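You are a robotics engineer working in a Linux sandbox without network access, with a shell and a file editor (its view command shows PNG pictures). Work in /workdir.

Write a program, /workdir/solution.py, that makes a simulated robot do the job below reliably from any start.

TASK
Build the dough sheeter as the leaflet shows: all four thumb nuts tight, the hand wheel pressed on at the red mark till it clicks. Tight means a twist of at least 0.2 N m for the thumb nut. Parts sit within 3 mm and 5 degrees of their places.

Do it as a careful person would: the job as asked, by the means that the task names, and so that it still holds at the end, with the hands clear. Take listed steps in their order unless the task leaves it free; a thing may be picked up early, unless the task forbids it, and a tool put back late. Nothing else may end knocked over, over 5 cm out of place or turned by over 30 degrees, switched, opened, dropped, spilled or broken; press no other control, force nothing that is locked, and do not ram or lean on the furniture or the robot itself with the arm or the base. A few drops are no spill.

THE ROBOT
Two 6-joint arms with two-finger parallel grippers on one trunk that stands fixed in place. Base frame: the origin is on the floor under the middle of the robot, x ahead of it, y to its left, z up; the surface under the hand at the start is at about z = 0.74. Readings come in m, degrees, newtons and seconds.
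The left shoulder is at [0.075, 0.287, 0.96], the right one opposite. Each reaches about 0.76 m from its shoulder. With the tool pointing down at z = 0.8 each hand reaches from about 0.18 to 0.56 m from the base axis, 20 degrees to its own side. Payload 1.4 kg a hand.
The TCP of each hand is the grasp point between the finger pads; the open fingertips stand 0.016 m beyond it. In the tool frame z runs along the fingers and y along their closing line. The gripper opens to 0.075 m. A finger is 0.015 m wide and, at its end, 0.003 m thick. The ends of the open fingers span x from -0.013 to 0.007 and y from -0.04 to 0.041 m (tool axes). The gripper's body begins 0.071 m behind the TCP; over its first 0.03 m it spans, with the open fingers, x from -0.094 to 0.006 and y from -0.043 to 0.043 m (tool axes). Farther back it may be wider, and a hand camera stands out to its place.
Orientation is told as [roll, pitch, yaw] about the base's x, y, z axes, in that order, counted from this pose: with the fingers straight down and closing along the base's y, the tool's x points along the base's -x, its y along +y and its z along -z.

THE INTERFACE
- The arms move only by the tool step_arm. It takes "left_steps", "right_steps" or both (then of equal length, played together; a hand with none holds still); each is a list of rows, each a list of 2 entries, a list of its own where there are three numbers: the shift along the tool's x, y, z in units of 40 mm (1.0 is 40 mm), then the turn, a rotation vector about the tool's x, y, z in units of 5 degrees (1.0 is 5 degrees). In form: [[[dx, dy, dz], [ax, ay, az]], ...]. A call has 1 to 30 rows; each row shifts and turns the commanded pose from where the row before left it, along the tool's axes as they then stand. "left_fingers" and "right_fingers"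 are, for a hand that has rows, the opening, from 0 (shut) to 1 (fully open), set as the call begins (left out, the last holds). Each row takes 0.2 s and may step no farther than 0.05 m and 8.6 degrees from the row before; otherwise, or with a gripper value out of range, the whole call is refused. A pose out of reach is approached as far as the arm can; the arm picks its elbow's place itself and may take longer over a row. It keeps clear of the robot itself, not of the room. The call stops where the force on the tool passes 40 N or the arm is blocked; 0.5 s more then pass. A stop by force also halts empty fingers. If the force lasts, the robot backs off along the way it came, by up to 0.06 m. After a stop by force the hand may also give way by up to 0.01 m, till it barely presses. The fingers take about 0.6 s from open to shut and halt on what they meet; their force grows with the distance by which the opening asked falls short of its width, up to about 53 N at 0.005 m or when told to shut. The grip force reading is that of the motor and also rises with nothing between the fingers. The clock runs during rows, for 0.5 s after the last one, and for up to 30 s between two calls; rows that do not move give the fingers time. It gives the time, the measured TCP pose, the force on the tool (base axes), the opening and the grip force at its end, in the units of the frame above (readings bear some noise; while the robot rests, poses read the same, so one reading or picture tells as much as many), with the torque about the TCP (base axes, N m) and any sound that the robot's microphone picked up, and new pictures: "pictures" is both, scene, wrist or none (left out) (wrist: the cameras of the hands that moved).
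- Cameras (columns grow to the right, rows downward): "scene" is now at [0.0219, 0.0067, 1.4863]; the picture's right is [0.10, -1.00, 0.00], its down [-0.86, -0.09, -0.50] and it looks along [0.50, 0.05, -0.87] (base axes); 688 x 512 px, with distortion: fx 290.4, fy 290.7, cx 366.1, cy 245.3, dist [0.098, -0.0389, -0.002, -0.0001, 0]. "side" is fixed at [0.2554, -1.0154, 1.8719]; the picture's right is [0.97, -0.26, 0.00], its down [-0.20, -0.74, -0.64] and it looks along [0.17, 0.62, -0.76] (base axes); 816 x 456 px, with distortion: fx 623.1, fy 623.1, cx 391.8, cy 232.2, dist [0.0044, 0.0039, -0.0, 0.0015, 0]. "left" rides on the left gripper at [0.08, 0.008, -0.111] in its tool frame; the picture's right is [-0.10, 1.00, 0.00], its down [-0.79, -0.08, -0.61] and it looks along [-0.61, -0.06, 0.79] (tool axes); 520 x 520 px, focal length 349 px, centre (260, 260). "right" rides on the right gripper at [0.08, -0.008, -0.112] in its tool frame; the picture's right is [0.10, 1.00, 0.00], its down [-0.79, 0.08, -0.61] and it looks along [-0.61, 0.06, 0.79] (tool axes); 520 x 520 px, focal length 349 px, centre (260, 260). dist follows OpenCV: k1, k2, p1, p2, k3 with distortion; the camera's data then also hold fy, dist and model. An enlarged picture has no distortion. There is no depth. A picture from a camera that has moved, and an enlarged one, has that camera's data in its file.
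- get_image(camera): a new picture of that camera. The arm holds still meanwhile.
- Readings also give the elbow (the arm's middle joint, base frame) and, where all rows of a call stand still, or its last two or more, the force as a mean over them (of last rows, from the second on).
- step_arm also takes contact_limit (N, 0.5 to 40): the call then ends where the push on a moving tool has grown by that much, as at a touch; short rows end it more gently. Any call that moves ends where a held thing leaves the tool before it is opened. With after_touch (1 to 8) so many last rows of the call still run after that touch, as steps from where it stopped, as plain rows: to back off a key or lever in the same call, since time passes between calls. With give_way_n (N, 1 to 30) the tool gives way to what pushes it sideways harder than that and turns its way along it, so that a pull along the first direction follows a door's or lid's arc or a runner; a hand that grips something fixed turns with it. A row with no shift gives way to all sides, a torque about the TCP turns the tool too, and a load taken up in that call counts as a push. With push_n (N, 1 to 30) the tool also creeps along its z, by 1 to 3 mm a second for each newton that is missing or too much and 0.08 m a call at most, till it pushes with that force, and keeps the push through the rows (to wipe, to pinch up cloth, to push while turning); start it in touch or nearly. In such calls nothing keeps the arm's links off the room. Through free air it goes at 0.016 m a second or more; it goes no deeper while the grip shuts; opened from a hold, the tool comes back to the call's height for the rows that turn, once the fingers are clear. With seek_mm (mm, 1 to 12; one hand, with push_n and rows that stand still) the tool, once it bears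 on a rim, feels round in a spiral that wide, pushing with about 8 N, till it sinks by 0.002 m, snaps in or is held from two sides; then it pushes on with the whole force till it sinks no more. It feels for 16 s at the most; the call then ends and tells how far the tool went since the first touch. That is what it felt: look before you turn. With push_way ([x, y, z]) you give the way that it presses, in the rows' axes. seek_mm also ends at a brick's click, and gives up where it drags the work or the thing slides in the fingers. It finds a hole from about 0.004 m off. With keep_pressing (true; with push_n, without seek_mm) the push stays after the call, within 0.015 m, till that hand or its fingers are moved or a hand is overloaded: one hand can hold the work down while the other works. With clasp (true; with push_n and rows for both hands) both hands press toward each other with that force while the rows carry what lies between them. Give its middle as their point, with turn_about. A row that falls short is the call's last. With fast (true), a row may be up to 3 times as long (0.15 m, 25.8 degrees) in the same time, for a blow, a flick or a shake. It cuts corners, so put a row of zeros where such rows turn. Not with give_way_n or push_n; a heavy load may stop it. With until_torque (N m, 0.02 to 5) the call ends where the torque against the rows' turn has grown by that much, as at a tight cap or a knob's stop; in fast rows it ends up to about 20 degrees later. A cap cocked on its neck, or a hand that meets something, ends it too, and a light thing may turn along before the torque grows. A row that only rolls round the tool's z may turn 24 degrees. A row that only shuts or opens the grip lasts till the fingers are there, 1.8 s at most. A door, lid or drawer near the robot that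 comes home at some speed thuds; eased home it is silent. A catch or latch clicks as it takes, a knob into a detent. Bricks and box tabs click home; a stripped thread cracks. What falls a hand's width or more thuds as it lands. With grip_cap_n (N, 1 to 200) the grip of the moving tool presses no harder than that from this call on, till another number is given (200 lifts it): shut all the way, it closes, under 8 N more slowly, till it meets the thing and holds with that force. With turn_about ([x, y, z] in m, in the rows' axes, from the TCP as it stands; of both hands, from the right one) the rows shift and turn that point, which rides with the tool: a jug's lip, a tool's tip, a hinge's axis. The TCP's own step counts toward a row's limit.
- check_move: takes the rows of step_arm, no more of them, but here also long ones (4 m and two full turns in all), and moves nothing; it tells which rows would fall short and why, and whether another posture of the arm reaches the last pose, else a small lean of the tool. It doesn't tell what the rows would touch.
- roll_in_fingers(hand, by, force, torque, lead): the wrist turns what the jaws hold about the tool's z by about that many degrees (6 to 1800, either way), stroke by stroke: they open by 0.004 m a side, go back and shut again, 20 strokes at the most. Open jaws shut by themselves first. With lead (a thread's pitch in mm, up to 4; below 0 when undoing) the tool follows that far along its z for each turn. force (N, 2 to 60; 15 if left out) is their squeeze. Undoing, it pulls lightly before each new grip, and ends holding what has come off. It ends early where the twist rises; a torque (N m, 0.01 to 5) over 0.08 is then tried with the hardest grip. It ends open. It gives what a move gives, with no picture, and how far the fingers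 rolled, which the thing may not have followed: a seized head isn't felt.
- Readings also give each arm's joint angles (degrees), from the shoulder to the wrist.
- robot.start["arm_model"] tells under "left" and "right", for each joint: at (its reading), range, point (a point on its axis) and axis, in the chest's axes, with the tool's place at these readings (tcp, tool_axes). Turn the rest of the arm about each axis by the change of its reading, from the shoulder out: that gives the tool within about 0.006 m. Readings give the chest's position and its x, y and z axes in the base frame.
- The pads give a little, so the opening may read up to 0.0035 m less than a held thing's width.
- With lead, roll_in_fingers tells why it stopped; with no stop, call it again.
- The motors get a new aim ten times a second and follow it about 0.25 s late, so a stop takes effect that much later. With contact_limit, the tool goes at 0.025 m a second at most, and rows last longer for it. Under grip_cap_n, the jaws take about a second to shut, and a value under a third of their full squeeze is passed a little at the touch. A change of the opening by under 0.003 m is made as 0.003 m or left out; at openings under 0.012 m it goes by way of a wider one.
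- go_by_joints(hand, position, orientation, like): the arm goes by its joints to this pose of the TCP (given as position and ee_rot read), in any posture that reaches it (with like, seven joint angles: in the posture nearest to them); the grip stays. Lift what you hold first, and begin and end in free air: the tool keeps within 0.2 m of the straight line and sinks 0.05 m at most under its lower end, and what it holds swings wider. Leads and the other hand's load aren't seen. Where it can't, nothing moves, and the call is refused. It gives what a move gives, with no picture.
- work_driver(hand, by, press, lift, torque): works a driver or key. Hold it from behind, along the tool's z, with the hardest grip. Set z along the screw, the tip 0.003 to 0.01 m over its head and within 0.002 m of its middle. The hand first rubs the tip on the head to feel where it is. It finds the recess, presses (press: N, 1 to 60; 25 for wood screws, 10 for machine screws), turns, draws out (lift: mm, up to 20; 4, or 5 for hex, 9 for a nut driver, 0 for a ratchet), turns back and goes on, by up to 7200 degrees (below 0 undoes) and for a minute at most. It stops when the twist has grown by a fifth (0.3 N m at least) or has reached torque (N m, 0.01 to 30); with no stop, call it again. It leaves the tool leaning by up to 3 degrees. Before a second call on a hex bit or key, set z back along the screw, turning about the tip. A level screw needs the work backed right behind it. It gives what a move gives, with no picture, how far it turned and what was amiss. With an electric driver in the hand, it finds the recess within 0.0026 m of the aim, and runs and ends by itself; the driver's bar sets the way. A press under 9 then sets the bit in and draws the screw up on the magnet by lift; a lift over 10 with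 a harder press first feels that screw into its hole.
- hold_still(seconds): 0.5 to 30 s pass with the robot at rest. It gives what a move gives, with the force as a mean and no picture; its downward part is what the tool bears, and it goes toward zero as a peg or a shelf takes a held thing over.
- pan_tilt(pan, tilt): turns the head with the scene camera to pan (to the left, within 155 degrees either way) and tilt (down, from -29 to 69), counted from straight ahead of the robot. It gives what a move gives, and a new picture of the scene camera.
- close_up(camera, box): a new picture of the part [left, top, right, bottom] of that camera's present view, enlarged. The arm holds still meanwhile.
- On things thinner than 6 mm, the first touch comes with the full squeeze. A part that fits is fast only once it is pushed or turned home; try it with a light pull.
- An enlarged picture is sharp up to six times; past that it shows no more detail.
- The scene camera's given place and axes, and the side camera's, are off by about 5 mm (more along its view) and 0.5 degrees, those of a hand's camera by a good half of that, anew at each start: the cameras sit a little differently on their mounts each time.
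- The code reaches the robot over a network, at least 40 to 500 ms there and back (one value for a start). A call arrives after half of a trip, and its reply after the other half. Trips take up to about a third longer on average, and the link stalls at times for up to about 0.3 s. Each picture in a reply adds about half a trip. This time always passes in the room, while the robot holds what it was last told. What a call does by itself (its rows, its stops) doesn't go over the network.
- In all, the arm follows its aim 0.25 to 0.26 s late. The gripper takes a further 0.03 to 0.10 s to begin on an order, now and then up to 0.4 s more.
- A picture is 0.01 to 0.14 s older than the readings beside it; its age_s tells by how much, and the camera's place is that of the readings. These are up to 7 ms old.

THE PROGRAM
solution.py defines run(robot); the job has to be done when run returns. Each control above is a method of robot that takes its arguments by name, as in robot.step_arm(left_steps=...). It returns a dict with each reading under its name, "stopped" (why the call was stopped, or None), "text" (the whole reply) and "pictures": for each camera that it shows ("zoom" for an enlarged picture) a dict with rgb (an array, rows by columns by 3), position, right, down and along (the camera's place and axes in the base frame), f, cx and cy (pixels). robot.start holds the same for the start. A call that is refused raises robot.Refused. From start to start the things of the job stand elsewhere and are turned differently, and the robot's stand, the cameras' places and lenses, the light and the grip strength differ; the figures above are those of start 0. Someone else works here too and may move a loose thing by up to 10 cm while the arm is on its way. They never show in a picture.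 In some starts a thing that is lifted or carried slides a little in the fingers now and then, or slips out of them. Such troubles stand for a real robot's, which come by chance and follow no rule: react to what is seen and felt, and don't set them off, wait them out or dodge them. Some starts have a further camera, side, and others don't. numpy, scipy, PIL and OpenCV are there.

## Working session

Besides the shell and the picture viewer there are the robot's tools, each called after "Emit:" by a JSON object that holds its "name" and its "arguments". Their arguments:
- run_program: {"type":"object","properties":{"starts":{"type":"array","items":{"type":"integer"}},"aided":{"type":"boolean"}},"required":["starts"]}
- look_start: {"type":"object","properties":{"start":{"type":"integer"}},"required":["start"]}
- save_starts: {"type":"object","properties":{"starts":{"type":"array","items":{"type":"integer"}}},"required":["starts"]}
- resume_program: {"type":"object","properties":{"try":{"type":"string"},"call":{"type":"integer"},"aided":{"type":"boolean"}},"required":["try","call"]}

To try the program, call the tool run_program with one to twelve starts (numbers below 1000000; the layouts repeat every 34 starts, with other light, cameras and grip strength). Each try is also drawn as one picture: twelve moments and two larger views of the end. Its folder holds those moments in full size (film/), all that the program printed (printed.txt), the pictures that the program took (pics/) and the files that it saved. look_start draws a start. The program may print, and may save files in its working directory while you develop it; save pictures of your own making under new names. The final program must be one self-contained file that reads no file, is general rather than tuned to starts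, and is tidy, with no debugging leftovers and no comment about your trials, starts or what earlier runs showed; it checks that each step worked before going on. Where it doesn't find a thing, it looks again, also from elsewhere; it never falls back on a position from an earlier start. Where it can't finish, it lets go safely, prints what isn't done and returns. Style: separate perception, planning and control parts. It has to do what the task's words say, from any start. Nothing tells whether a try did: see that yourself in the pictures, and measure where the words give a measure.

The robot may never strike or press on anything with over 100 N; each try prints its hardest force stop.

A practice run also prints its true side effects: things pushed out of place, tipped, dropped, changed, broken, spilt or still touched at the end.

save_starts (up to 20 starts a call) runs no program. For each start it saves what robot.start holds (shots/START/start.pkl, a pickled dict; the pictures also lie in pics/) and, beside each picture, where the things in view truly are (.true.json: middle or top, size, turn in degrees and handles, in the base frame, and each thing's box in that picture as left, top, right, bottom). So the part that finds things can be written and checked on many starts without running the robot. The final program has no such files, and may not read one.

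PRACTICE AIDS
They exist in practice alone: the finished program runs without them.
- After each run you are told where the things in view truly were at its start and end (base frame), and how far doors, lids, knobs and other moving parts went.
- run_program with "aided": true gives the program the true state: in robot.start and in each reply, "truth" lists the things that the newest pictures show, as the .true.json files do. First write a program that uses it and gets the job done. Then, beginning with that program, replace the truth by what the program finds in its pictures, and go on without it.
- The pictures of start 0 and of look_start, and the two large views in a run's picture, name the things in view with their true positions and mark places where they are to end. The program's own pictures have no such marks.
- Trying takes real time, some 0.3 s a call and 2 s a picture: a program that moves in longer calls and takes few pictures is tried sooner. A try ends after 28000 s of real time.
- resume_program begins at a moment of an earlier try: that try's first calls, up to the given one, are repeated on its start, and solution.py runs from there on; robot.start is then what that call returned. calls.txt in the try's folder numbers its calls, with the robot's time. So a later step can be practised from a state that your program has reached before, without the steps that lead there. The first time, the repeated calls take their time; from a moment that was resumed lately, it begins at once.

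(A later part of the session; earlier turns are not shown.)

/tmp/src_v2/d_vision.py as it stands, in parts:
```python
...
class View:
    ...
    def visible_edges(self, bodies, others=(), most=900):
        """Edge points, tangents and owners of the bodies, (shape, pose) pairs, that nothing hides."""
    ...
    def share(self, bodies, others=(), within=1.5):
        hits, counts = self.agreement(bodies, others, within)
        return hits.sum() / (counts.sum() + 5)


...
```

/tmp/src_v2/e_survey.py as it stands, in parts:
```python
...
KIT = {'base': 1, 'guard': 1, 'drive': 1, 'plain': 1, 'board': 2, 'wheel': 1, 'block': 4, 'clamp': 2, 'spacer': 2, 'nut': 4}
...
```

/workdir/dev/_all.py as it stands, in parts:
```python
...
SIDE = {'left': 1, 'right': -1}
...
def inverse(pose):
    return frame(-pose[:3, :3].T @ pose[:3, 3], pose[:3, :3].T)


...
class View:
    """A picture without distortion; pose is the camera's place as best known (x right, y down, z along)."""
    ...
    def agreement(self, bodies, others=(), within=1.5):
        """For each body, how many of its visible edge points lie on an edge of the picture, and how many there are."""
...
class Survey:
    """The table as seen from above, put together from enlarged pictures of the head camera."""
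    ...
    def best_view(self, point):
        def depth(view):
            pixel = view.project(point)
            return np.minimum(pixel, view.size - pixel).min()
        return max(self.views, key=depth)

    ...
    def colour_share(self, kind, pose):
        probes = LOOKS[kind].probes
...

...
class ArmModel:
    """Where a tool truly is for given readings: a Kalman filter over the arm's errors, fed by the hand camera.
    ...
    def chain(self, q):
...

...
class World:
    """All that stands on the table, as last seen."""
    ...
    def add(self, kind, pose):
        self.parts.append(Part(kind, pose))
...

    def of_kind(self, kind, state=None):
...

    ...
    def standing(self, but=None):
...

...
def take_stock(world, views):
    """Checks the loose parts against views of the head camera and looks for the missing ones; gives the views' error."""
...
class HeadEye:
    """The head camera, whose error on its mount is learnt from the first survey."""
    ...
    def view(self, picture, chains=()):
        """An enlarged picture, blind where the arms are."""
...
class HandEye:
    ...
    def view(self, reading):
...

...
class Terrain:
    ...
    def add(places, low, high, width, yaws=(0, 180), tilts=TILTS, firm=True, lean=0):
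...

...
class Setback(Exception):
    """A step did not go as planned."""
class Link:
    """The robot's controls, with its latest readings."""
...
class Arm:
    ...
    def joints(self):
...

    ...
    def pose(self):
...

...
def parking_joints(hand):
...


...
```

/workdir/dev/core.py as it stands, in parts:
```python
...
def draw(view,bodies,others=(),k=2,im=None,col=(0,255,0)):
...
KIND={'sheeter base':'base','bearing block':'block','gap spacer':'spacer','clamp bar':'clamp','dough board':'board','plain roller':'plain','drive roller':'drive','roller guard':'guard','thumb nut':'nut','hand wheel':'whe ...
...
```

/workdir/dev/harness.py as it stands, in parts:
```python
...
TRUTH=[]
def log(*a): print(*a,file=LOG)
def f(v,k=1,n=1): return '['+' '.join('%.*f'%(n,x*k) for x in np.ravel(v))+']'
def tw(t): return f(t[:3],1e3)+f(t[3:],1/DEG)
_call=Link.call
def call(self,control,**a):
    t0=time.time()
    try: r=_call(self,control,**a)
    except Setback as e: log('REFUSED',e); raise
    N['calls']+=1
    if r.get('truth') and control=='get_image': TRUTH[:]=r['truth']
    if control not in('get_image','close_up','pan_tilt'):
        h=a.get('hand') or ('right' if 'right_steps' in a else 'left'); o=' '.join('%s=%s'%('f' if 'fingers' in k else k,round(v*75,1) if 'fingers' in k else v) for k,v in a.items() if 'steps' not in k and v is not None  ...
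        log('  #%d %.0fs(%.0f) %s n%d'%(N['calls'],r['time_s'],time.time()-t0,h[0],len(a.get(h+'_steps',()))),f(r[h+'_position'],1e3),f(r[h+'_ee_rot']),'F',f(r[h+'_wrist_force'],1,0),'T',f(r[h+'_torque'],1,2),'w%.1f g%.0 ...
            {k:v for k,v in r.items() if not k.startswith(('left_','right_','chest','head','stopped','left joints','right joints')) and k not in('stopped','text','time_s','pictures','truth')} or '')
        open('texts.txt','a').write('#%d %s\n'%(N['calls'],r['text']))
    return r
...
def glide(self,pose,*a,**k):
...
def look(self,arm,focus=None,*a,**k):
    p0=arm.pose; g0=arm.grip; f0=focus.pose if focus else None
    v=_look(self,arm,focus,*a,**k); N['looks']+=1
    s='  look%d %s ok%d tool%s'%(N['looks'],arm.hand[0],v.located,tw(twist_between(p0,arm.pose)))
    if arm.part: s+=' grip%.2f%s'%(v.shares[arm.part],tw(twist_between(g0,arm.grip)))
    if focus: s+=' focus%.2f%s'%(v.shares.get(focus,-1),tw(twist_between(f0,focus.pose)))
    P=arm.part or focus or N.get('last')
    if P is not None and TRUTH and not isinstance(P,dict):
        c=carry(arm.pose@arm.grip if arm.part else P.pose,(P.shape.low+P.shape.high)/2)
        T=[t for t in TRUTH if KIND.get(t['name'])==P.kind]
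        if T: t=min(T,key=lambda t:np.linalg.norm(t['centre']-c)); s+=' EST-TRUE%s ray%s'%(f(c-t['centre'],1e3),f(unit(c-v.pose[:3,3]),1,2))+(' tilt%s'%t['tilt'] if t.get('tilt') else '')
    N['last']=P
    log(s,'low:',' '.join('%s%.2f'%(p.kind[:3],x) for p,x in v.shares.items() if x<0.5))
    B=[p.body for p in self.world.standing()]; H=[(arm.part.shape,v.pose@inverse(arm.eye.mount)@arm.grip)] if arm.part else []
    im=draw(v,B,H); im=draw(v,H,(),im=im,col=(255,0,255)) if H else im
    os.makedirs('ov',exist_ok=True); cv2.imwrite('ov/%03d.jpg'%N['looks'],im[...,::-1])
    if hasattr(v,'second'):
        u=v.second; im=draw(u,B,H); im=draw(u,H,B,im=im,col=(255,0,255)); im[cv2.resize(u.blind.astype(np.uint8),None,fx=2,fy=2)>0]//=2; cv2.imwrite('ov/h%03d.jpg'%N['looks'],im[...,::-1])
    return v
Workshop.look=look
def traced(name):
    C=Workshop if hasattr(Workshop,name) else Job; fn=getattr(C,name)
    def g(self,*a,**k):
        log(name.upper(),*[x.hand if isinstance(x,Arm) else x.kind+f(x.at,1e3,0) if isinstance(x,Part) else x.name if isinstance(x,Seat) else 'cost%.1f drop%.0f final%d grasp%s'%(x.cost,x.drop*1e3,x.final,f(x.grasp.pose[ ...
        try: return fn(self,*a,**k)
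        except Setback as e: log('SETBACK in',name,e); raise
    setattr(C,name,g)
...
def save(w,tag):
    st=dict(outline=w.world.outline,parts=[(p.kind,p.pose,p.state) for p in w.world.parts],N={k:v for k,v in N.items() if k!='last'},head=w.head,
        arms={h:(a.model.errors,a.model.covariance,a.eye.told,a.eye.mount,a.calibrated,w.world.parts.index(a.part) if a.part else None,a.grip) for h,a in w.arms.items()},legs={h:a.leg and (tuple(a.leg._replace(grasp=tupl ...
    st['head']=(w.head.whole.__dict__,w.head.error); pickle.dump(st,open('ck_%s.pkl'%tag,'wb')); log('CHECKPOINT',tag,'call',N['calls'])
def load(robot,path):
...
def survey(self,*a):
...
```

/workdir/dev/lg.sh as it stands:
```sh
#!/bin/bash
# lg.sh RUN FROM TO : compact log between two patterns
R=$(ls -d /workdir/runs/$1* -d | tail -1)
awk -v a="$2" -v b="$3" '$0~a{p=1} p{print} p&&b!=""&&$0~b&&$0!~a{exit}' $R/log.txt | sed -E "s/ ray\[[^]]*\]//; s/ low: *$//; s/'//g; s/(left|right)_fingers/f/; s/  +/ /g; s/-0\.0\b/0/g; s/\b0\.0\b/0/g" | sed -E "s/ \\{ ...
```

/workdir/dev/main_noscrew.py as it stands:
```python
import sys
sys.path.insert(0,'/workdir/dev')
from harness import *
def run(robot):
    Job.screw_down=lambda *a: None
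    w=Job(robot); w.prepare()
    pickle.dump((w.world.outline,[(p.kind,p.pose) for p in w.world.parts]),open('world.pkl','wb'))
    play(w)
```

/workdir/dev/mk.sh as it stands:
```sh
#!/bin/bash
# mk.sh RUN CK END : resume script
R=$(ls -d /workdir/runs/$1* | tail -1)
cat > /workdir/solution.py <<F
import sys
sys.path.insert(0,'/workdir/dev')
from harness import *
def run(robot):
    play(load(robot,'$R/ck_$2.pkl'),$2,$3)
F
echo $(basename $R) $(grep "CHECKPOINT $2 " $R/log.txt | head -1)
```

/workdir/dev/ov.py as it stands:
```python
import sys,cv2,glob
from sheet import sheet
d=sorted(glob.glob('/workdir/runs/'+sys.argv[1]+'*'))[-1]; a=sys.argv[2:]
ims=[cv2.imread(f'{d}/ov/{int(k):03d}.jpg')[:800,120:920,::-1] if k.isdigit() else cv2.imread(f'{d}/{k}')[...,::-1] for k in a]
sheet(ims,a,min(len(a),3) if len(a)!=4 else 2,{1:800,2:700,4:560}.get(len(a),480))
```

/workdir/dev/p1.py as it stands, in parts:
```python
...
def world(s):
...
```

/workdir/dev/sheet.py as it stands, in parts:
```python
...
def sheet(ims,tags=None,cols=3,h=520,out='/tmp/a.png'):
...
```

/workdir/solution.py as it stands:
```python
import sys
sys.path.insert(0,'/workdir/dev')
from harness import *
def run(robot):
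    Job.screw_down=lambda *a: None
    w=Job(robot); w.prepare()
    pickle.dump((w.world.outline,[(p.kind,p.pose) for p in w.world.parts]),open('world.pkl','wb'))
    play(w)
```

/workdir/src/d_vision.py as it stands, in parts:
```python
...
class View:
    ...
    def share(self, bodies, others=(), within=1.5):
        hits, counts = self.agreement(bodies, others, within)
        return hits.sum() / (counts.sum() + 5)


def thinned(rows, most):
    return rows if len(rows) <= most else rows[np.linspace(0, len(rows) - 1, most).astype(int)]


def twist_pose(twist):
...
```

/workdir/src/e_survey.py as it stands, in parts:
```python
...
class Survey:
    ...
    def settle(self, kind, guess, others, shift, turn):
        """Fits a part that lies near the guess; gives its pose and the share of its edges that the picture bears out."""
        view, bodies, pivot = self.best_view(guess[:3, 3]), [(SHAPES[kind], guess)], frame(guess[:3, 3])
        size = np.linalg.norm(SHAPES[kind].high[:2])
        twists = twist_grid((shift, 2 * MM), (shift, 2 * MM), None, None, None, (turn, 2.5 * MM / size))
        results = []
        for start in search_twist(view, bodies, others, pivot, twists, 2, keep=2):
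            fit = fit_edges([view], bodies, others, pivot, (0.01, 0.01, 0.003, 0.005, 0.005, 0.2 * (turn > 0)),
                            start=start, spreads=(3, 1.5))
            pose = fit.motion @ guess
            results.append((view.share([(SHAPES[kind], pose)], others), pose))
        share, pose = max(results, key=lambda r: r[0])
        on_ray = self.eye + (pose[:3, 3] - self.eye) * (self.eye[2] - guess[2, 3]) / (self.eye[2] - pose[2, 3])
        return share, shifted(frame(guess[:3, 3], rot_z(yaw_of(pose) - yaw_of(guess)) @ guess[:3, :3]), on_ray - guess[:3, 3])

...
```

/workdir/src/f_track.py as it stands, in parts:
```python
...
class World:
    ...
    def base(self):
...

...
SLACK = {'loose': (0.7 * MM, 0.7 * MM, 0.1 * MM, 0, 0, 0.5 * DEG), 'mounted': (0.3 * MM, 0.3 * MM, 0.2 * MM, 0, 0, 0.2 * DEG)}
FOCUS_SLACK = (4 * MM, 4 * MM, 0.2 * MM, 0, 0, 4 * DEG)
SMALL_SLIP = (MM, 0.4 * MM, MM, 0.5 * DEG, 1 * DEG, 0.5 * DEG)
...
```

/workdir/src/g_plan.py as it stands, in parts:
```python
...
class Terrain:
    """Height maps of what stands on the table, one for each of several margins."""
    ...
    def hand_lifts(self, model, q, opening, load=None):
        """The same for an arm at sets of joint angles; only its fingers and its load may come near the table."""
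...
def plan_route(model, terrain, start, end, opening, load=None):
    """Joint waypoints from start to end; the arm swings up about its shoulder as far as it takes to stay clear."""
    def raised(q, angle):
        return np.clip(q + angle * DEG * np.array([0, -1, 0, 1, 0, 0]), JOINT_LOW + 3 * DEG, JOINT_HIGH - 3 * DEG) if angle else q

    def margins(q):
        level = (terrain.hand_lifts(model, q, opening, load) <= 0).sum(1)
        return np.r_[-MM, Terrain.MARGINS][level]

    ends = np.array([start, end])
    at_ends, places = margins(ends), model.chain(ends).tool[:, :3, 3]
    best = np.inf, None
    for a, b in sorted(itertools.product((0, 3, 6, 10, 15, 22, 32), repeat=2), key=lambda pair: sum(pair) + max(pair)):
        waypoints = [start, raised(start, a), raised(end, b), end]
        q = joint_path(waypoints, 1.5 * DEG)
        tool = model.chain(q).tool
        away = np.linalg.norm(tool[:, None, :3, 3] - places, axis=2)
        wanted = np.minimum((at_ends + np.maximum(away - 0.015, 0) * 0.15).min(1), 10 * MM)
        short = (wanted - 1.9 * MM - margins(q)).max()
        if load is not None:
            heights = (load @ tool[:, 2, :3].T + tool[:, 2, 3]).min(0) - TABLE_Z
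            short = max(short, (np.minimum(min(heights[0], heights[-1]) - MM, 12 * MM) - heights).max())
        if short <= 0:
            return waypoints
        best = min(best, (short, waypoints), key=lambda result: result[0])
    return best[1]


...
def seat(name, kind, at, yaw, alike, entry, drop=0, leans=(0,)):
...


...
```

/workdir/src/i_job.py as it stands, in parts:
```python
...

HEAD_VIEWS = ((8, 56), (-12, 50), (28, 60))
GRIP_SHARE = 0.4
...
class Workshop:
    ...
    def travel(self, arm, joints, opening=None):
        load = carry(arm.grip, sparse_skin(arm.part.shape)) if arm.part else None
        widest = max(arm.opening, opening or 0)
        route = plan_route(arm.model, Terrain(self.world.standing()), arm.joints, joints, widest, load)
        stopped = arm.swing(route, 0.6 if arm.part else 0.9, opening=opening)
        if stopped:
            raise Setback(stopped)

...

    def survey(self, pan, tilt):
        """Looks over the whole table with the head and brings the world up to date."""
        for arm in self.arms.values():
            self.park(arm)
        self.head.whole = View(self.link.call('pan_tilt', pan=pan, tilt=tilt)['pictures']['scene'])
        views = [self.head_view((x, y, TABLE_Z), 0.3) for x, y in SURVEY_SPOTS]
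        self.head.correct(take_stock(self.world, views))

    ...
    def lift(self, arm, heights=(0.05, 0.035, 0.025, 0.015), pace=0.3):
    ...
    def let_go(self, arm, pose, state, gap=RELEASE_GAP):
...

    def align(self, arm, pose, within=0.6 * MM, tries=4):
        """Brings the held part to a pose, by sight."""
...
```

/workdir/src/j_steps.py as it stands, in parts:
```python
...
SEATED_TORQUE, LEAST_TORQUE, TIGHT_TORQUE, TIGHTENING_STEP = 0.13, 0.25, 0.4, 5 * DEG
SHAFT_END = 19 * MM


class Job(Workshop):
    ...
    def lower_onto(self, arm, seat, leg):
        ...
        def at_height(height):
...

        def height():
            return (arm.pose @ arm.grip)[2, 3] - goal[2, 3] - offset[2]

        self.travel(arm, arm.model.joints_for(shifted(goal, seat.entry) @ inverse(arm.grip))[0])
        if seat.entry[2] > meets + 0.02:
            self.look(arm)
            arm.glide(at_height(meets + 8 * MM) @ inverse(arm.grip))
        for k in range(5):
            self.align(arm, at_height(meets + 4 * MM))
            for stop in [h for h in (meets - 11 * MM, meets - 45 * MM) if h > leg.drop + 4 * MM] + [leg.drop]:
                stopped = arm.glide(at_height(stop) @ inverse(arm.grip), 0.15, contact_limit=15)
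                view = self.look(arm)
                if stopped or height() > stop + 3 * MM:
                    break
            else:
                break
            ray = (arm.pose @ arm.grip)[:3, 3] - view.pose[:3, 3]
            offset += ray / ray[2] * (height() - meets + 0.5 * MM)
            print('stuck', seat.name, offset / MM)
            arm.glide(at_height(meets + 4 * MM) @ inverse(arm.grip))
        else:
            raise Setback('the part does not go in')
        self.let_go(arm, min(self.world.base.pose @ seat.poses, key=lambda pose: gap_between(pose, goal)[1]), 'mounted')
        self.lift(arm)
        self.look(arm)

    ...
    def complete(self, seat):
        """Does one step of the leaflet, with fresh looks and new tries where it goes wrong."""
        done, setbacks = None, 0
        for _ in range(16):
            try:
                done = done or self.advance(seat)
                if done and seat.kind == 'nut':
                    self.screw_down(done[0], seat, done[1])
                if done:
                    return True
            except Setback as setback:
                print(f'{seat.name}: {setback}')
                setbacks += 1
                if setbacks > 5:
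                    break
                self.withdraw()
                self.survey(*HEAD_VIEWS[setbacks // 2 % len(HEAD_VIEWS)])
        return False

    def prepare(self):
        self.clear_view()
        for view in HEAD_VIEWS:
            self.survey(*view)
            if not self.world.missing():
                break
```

```bash
cd /workdir; cat > dev/sv.py <<'E'
from core import *
def pic(path):
    d=json.load(open(path+'.json')); d['rgb']=np.ascontiguousarray(cv2.imread(path+'.png')[...,::-1]); return d
def surveys(run):
    d=sorted(glob.glob('/workdir/runs/'+run+'*'))[-1]+'/pics/'
    names=sorted(os.path.basename(f)[:-5] for f in glob.glob(d+'*.json') if 'true' not in f)
    out=[]
    for i,n in enumerate(names):
        if n.endswith('scene') and i+8<len(names) and all(m.endswith('zoom') for m in names[i+1:i+9]): out.append([d+m for m in names[i:i+9]])
    return out
def views_of(paths,head):
    head.whole=View(pic(paths[0]))
    ch=[(h,ArmModel(h).chain(parking_joints(h)),0.05) for h in SIDE]
    return [head.view(pic(p),ch) for p in paths[1:]]
def load_world(path):
    st=pickle.load(open(path,'rb')); w=World(st['outline'])
    for k,p,s in st['parts']: w.add(k,p).state=s
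    h=HeadEye(); h.error=st['head'][1]; return w,h
E
cat > dev/t11.py <<'E'
from sv import *
S=surveys('026_start2'); h=HeadEye(); V=views_of(S[0],h); sv=Survey(V)
os=Survey.settle
def st(self,kind,*a):
    r=os(self,kind,*a)
    if kind=='block': print(kind,r[1][:2,3],round(r[0],2),round(self.colour_share(kind,r[1]),2))
    return r
Survey.settle=st
w=World(None); take_stock(w,V)
w,h=load_world('/workdir/runs/026_start1/ck_0.pkl'); S=surveys('026_start1'); print(len(S))
for s in S[:4]:
    V=views_of(s,h); sv=Survey(V); print(s[0][-12:],[(p.kind[:3],)+tuple(np.round([x[0] for x in sv.best_view(p.at).agreement([p.body],[o.body for o in w.standing(but=p)],3)]).astype(int).tolist()) for p in w.standing()])
V=views_of(S[1],h); sv=Survey(V)
ims=[draw(sv.best_view(p.at),[q.body for q in w.standing()],k=1) for p in (w.of_kind('plain')[0],w.base)]
V=views_of(surveys('026_start2')[0],HeadEye()); sv=Survey(V); ims+=[sv.best_view(np.array(p)).rgb for p in ((0.875,0.084,.74),(0.428,-.325,.74))]
sheet(ims,'abcd',2,688)
E
cd dev; time python t11.py
```

```text
block [0.8946 0.087 ] 0.86 1.0
block [ 0.3136 -0.0002] 0.84 1.0
block [0.8751 0.0842] 0.9 1.0
block [ 0.5132 -0.2519] 0.87 0.99
block [ 0.302  -0.0995] 0.81 1.0
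block [0.8565 0.0819] 0.9 1.0
block [ 0.4318 -0.3272] 0.71 0.97
7
cs/004_scene [('lea', 27, 94), ('bas', 224, 995), ('gua', 36, 607), ('dri', 61, 334), ('pla', 89, 255), ('boa', 107, 487), ('boa', 65, 479), ('whe', 8, 587), ('blo', 35, 362), ('blo', 12, 359), ('blo', 0, 358), ('blo', 41, 360), ('cla', 3, 284), ('cla', 2, 283), ('spa', 10, 268), ('spa', 2, 268), ('nut', 11, 116), ('nut', 17, 115), ('nut', 11, 115), ('nut', 0, 116), ('cra', 0, 0)]
cs/067_scene [('lea', 27, 94), ('bas', 224, 995), ('gua', 40, 607), ('dri', 63, 334), ('pla', 92, 255), ('boa', 108, 487), ('boa', 60, 479), ('whe', 10, 587), ('blo', 25, 362), ('blo', 12, 359), ('blo', 1, 358), ('blo', 43, 360), ('cla', 4, 284), ('cla', 2, 283), ('spa', 12, 268), ('spa', 2, 268), ('nut', 9, 116), ('nut', 0, 115), ('nut', 8, 115), ('nut', 1, 116), ('cra', 0, 0)]
cs/333_scene [('lea', 26, 94), ('bas', 128, 995), ('gua', 39, 607), ('dri', 59, 334), ('pla', 101, 255), ('boa', 68, 487), ('boa', 57, 479), ('whe', 10, 587), ('blo', 20, 362), ('blo', 138, 359), ('blo', 0, 358), ('blo', 42, 360), ('cla', 3, 284), ('cla', 2, 283), ('spa', 12, 268), ('spa', 2, 268), ('nut', 2, 116), ('nut', 0, 115), ('nut', 9, 115), ('nut', 0, 116), ('cra', 0, 0)]
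cs/347_scene [('lea', 17, 117), ('bas', 73, 1156), ('gua', 36, 440), ('dri', 47, 307), ('pla', 78, 211), ('boa', 56, 487), ('boa', 49, 509), ('whe', 9, 583), ('blo', 13, 362), ('blo', 135, 360), ('blo', 1, 359), ('blo', 56, 360), ('cla', 18, 284), ('cla', 5, 283), ('spa', 8, 268), ('spa', 11, 268), ('nut', 0, 115), ('nut', 0, 115), ('nut', 19, 115), ('nut', 0, 115), ('cra', 0, 0)]
real	0m20.403s
user	0m20.938s
sys	0m0.536s
```

View /tmp/a.png

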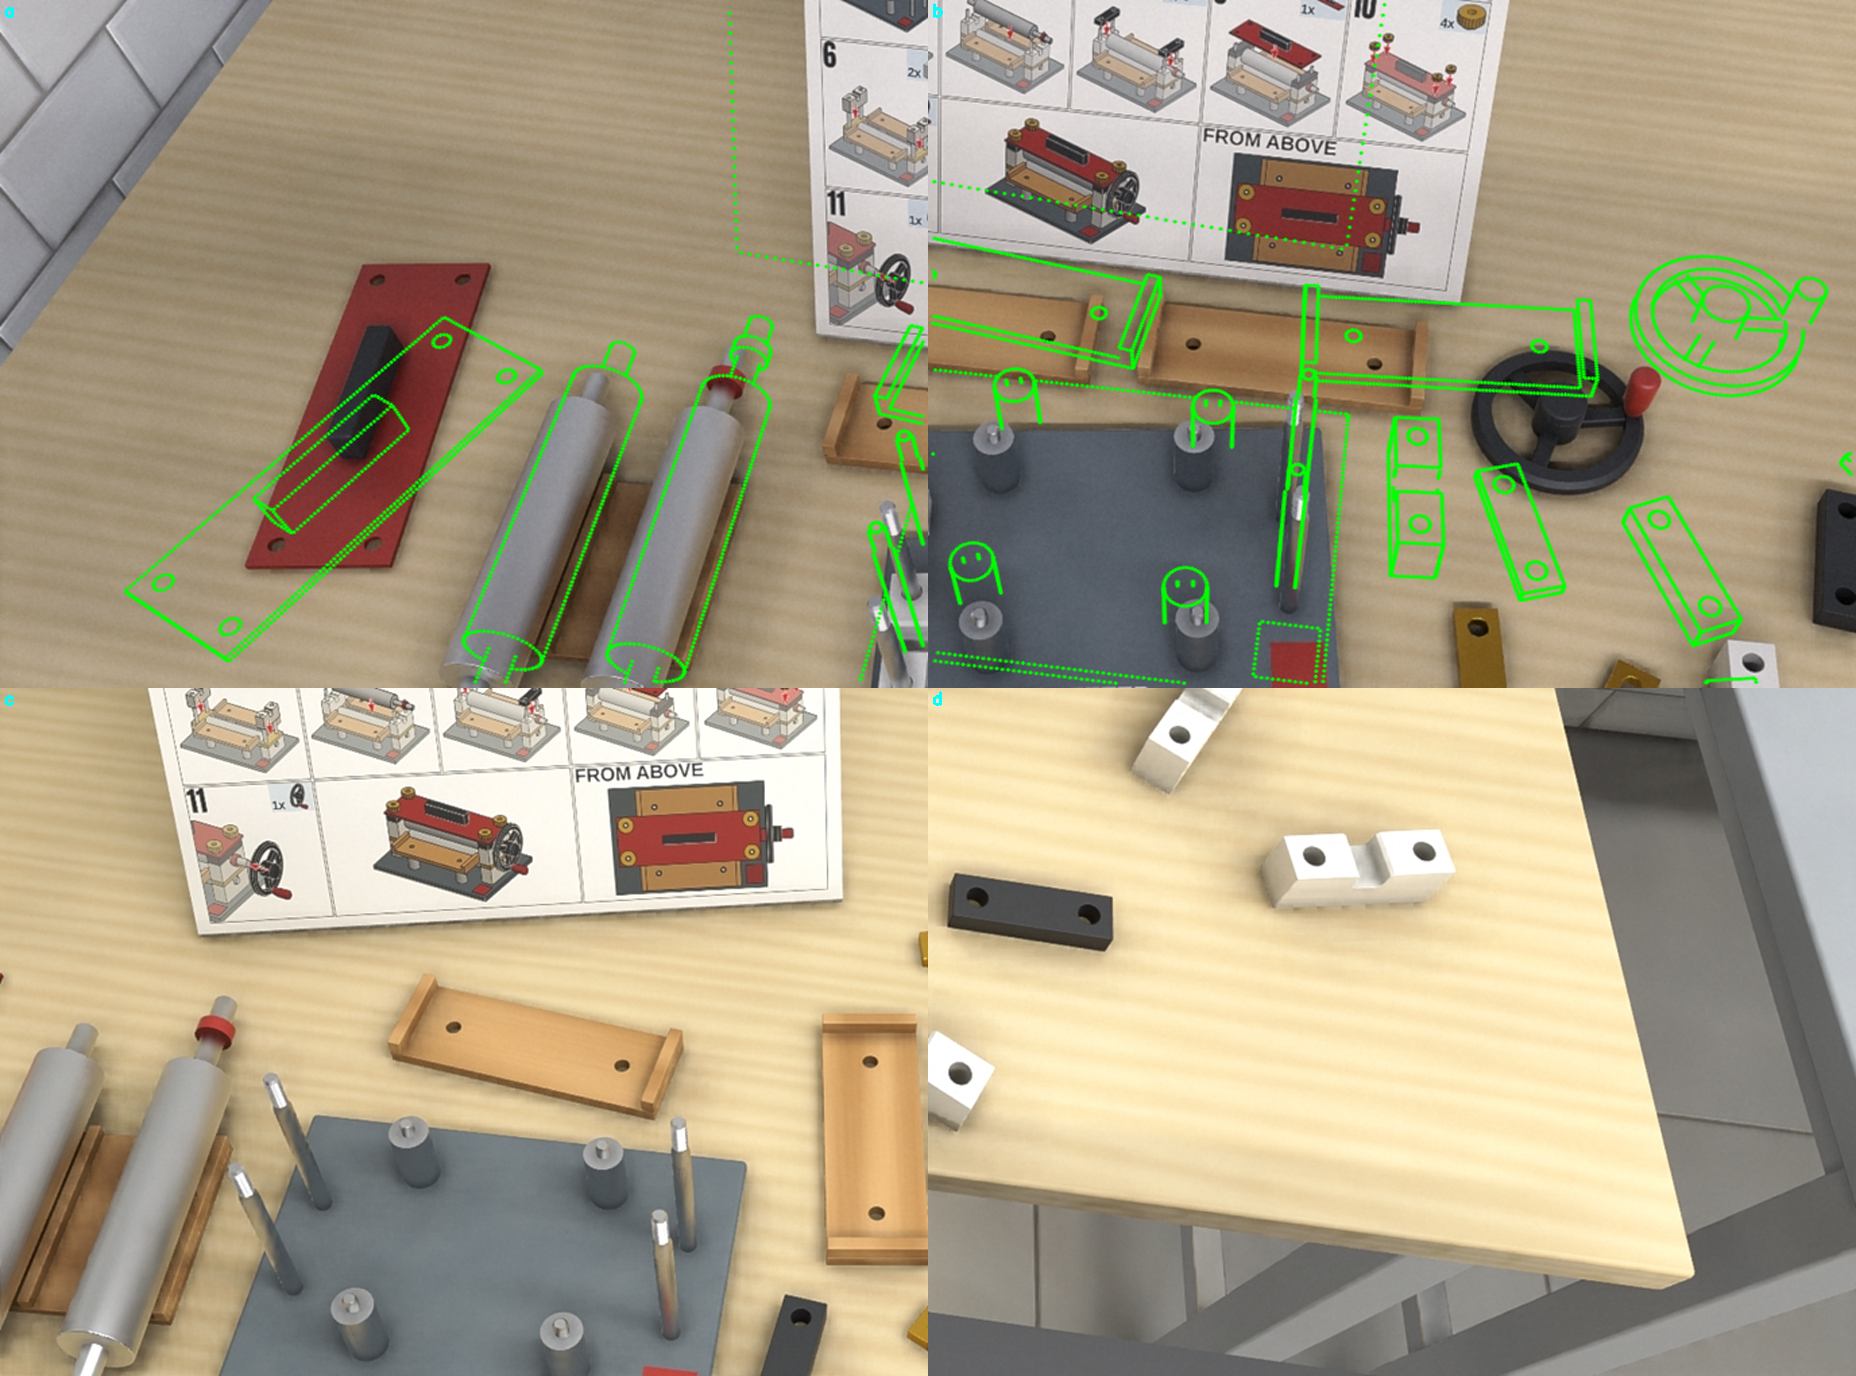

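```bash
cd /workdir; sed -i "s|sorted(glob.glob('/workdir/runs/'+run+'\*'))\[-1\]|sorted(glob.glob('/workdir/runs/'+run+'*'))[0]|" dev/sv.py
sed -i "s|+'\*'))\[-1\]|+'*'))[0]|" dev/ov.py; sed -i 's/| tail -1)/| head -1)/' dev/mk.sh dev/lg.sh
cat > dev/t11.py <<'E'
from sv import *
w,h=load_world('/workdir/runs/026_start1/ck_0.pkl'); S=surveys('026_start1'); print(len(S))
for s in S[:3]:
    V=views_of(s,h); sv=Survey(V); print(s[0][-12:],[(p.kind[:3],)+tuple(np.round([x[0] for x in sv.best_view(p.at).agreement([p.body],[o.body for o in w.standing(but=p)],3)]).astype(int).tolist()) for p in w.standing()])
ims=[]
for k in (1,2):
    V=views_of(S[k],h); sv=Survey(V)
    ims+=[draw(sv.best_view(np.array(p)),[q.body for q in w.standing()],k=1) for p in (w.of_kind('plain')[0].at,(0.35,0.05,0.74))]
sheet(ims,'abcd',2,600)
E
cd dev; time python t11.py
```

```text
10
cs/004_scene [('lea', 94, 95), ('bas', 844, 990), ('gua', 594, 607), ('dri', 291, 334), ('pla', 232, 253), ('boa', 451, 487), ('boa', 427, 479), ('whe', 518, 587), ('blo', 301, 362), ('blo', 314, 359), ('blo', 302, 358), ('blo', 283, 360), ('cla', 275, 284), ('cla', 274, 283), ('spa', 250, 268), ('spa', 261, 268), ('nut', 109, 116), ('nut', 111, 115), ('nut', 105, 115), ('nut', 99, 116), ('cra', 0, 0)]
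cs/038_scene [('lea', 94, 95), ('bas', 824, 979), ('gua', 592, 607), ('dri', 289, 334), ('pla', 233, 253), ('boa', 451, 487), ('boa', 425, 479), ('whe', 523, 587), ('blo', 1, 362), ('blo', 322, 359), ('blo', 305, 358), ('blo', 288, 360), ('cla', 277, 284), ('cla', 275, 283), ('spa', 256, 268), ('spa', 261, 268), ('nut', 110, 116), ('nut', 110, 115), ('nut', 106, 115), ('nut', 99, 116), ('cra', 0, 0)]
cs/053_scene [('lea', 108, 117), ('bas', 322, 1159), ('gua', 220, 439), ('dri', 67, 306), ('pla', 36, 210), ('boa', 339, 487), ('boa', 337, 509), ('whe', 325, 583), ('blo', 4, 362), ('blo', 112, 360), ('blo', 147, 359), ('blo', 91, 360), ('cla', 141, 284), ('cla', 14, 283), ('spa', 127, 268), ('spa', 150, 268), ('nut', 38, 115), ('nut', 40, 115), ('nut', 39, 115), ('nut', 38, 115), ('cra', 0, 0)]
real	0m6.615s
user	0m6.587s
sys	0m0.336s
```

View /tmp/a.png

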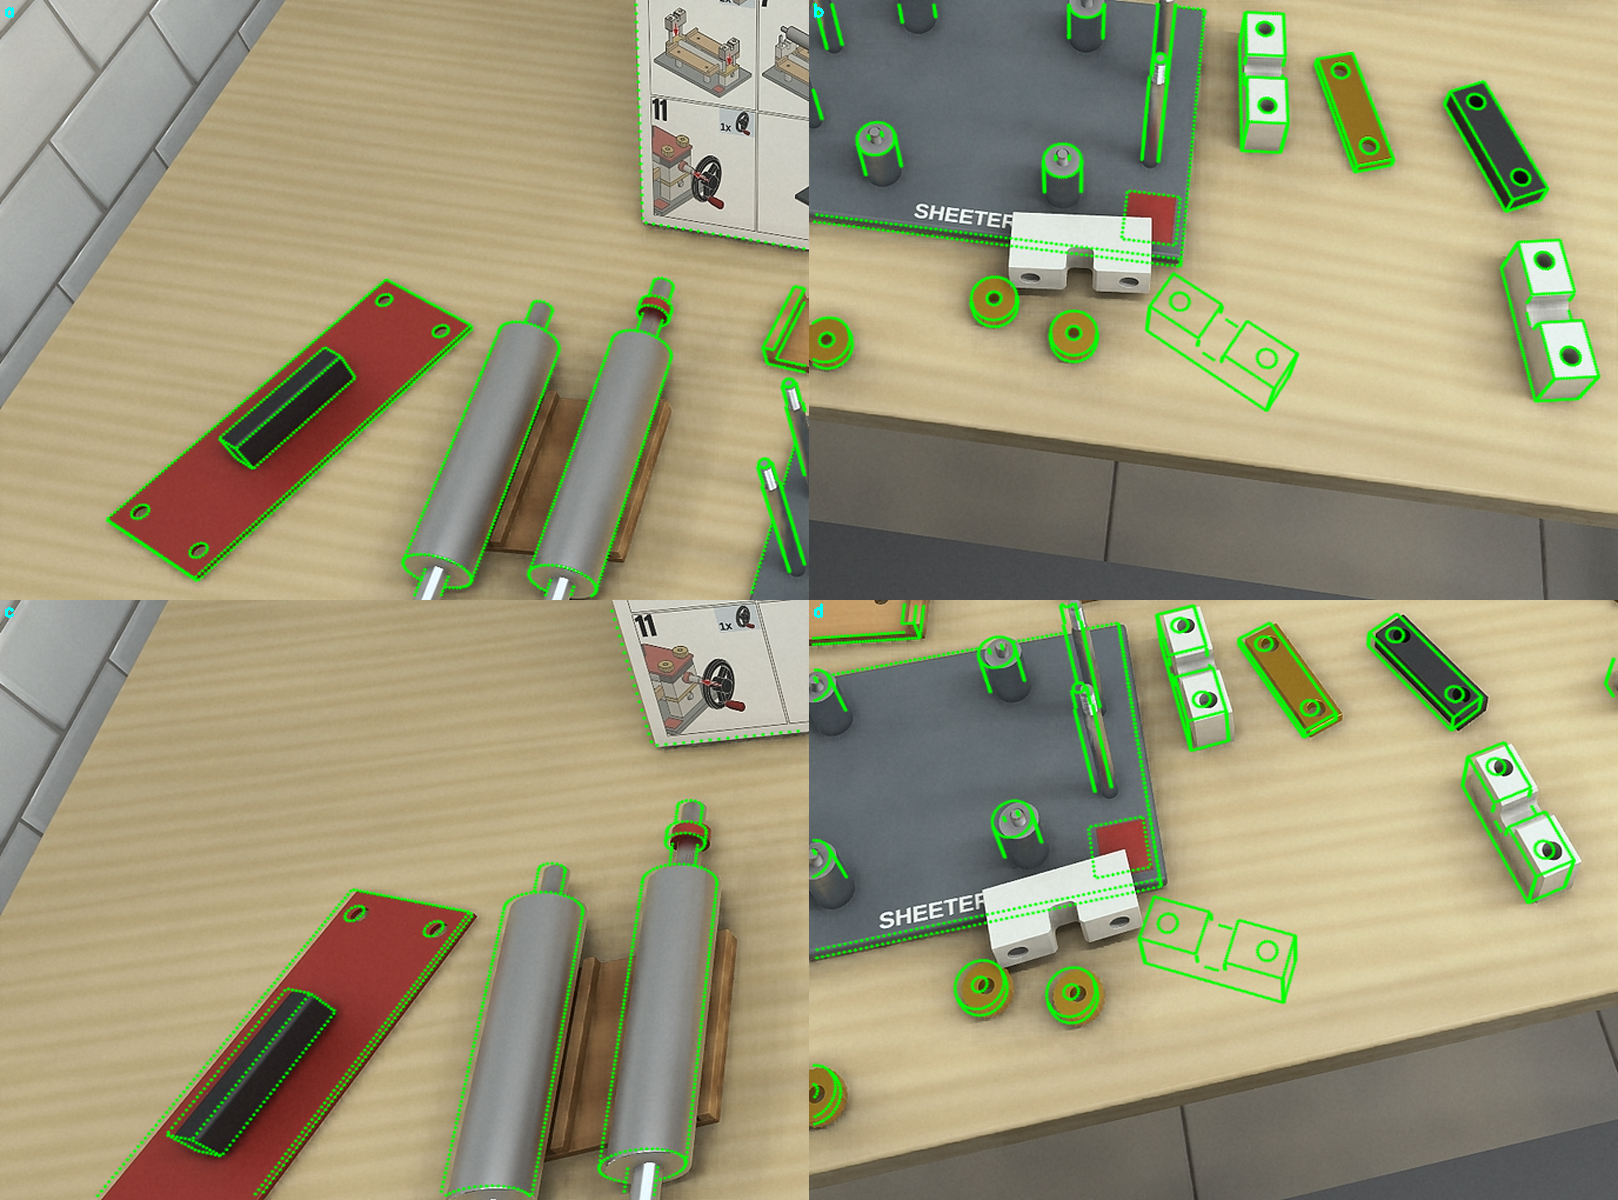

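```bash
cd /workdir; cp -r src /tmp/src_v3; python - <<'E'
import re
def sub(path,a,b,n=1):
    s=open(path).read(); assert s.count(a)>=1,(path,a); open(path,'w').write(s.replace(a,b) if n==0 else s.replace(a,b,n))
# survey: hidden parts do not count
sub('src/e_survey.py',"""            results.append((view.share([(SHAPES[kind], pose)], others), pose))
""","""            results.append((view.evidence((SHAPES[kind], pose), others), pose))
""")
sub('src/d_vision.py',"""        return hits.sum() / (counts.sum() + 5)
""","""        return hits.sum() / (counts.sum() + 5)

    def evidence(self, body, others):
        \"\"\"Like share, but a body that is mostly hidden cannot come out well.\"\"\"
        hits, counts = self.agreement([body], others)
        return hits[0] / (max(counts[0], 0.55 * len(self.visible_edges([body], (), 1500)[0])) + 5)
""")
sub('src/f_track.py',"FOCUS_SLACK = (4 * MM, 4 * MM, 0.2 * MM, 0, 0, 4 * DEG)","FOCUS_SLACK = (1.5 * MM, 1.5 * MM, 0.2 * MM, 0, 0, 3 * DEG)")
sub('src/i_job.py',"HEAD_VIEWS = ((8, 56), (-12, 50), (28, 60))","HEAD_PAN, HEAD_TILT = 8, 56")
sub('src/i_job.py',"""    def survey(self, pan, tilt):""","""    def survey(self):""")
sub('src/i_job.py',"""        self.head.whole = View(self.link.call('pan_tilt', pan=pan, tilt=tilt)['pictures']['scene'])
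""","""        if self.head.whole is None:
            self.head.whole = View(self.link.call('pan_tilt', pan=HEAD_PAN, tilt=HEAD_TILT)['pictures']['scene'])
""")
sub('src/i_job.py',"""        widest = max(arm.opening, opening or 0)
        route = plan_route(arm.model, Terrain(self.world.standing()), arm.joints, joints, widest, load)
""","""        terrain = Terrain(self.world.standing())
        sunk = terrain.hand_lifts(arm.model, arm.joints[None], arm.opening, load)[0, 2]
        if sunk > 0:
            self.lift(arm, sunk + np.array([15, 8, 2]) * MM)
        route = plan_route(arm.model, terrain, arm.joints, joints, max(arm.opening, opening or 0), load)
        if route is None:
            raise Setback('there is no clear way for the arm')
""")
sub('src/g_plan.py',"""        short = (wanted - 1.9 * MM - margins(q)).max()
""","""        kept = margins(q)
        short = (wanted - 1.9 * MM - kept).max() if (kept >= 0)[away.min(1) > 0.01].all() else np.inf
""")
sub('src/j_steps.py',"self.survey(*HEAD_VIEWS[setbacks // 2 % len(HEAD_VIEWS)])","self.survey()")
sub('src/j_steps.py',"""        for view in HEAD_VIEWS:
            self.survey(*view)
""","""        for _ in range(2):
            self.survey()
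""")
s=open('src/j_steps.py').read()
a=s.index("        for k in range(5):\n            self.align(arm, at_height(meets + 4"); b=s.index("        self.let_go(arm, min(self.world.base.pose")
s=s[:a]+'''        first, *deeper = [h for h in (meets - 11 * MM, meets - 45 * MM) if h > leg.drop + 4 * MM] + [leg.drop]
        for aside in TRIES_ASIDE:
            offset += aside
            self.align(arm, at_height(meets + 4 * MM))
            arm.glide(at_height(first) @ inverse(arm.grip), 0.15, contact_limit=15)
            view = self.look(arm)
            if height() < max(first + 3 * MM, meets - 6 * MM):
                break
            ray = (arm.pose @ arm.grip)[:3, 3] - view.pose[:3, 3]
            offset += ray / ray[2] * np.clip(height() - meets + 0.5 * MM, -3 * MM, 3 * MM) - aside
            print('stuck', seat.name, offset / MM)
            arm.glide(at_height(meets + 4 * MM) @ inverse(arm.grip))
        else:
            raise Setback('the part does not go in')
        for stop in deeper:
            for _ in range(3):
                stopped = arm.glide(at_height(stop) @ inverse(arm.grip), 0.15, contact_limit=15)
                self.look(arm)
                if not stopped and height() < stop + 5 * MM:
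                    break
'''+s[b:]
s=s.replace("SHAFT_END = 19 * MM\n","SHAFT_END = 19 * MM\nTRIES_ASIDE = np.array([(0, 0, 0), (0, 0, 0), (1.5, 0, 0), (-1.5, 0, 0), (0, 1.5, 0), (0, -1.5, 0)]) * MM\n")
open('src/j_steps.py','w').write(s)

# harness: moved things, look records
sub('dev/harness.py',"    if r.get('truth') and control=='get_image': TRUTH[:]=r['truth']\n","""    if r.get('truth') and control=='get_image': TRUTH[:]=r['truth']
    if r.get('truth'): watch(r['truth'])
""")
sub('dev/harness.py',"_call=Link.call\n","""SEEN={}
def watch(T):
    for name in {t['name'] for t in T}:
        new=[t for t in T if t['name']==name]; old=SEEN.setdefault(name,[]); left=list(range(len(old))); rest=[]
        for t in new:
            k=min(left,key=lambda k:np.linalg.norm(np.subtract(old[k]['centre'],t['centre'])),default=None)
            if k is not None and np.linalg.norm(np.subtract(old[k]['centre'],t['centre']))<0.0025: left.remove(k)
            else: rest.append(t)
        for t in rest:
            k=min(left,key=lambda k:np.linalg.norm(np.subtract(old[k]['centre'],t['centre'])),default=None)
            if k is None or len(old)<KIT.get(KIND.get(name),1): old.append(t); continue
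            left.remove(k); w=N.get('job'); held=w and any(a.part and a.part.kind==KIND.get(name) for a in w.arms.values())
            if not held: log('   MOVED',name,f(old[k]['centre'],1e3,0),'->',f(t['centre'],1e3,0),'yaw',old[k]['yaw'],t['yaw'],'tilt',t.get('tilt'))
            old[k]=t
_call=Link.call
""")
sub('dev/harness.py',"    p0=arm.pose; g0=arm.grip;","    N['job']=self; p0=arm.pose; g0=arm.grip;")
sub('dev/harness.py',"if k!='last'}","if k not in('last','job')}")
sub('dev/harness.py',"    N['last']=P\n","    N['last']=P\n    if P is not None and not arm.part and not focus: s+=' last%.2f'%v.shares.get(P,-1)\n")
sub('dev/harness.py',"def traced(name):","""_learn=ArmModel.learn
def learn(self,q,expected,seen,cov):
    w=N['job']; a=w.arms[self.hand]
    with open('looks.pkl','ab') as fh: pickle.dump((self.hand,q,expected,seen,cov,a.part.kind if a.part else None,a.eye.mount,self.chain(q).tool,N['looks']+1),fh)
    _learn(self,q,expected,seen,cov)
ArmModel.learn=learn
def traced(name):""")
E
cp dev/main_noscrew.py solution.py; cd dev; python -c "import core"; sed -n 1,40p t9.py | head -5; ls /tmp/*.pkl; free -m
```

```text
from core import *
def tool_of(r,h): return frame(r[h+'_position'],Rotation.from_euler('xyz',r[h+'_ee_rot'],degrees=True).as_matrix()@TOOL_DOWN)
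obs=[]
for s in (2,7,12,14):
    for tag,pic,r in pickle.load(open(f'/workdir/runs/007_start{s}/log.pkl','rb')):
/tmp/camposes.pkl
/tmp/fobs.pkl
/tmp/gb.pkl
/tmp/mounts.pkl
/tmp/poses.pkl
/tmp/worlds.pkl
               total        used        free      shared  buff/cache   available
Mem:            3984         339        3521          13         347        3644
Swap:              0           0           0
```

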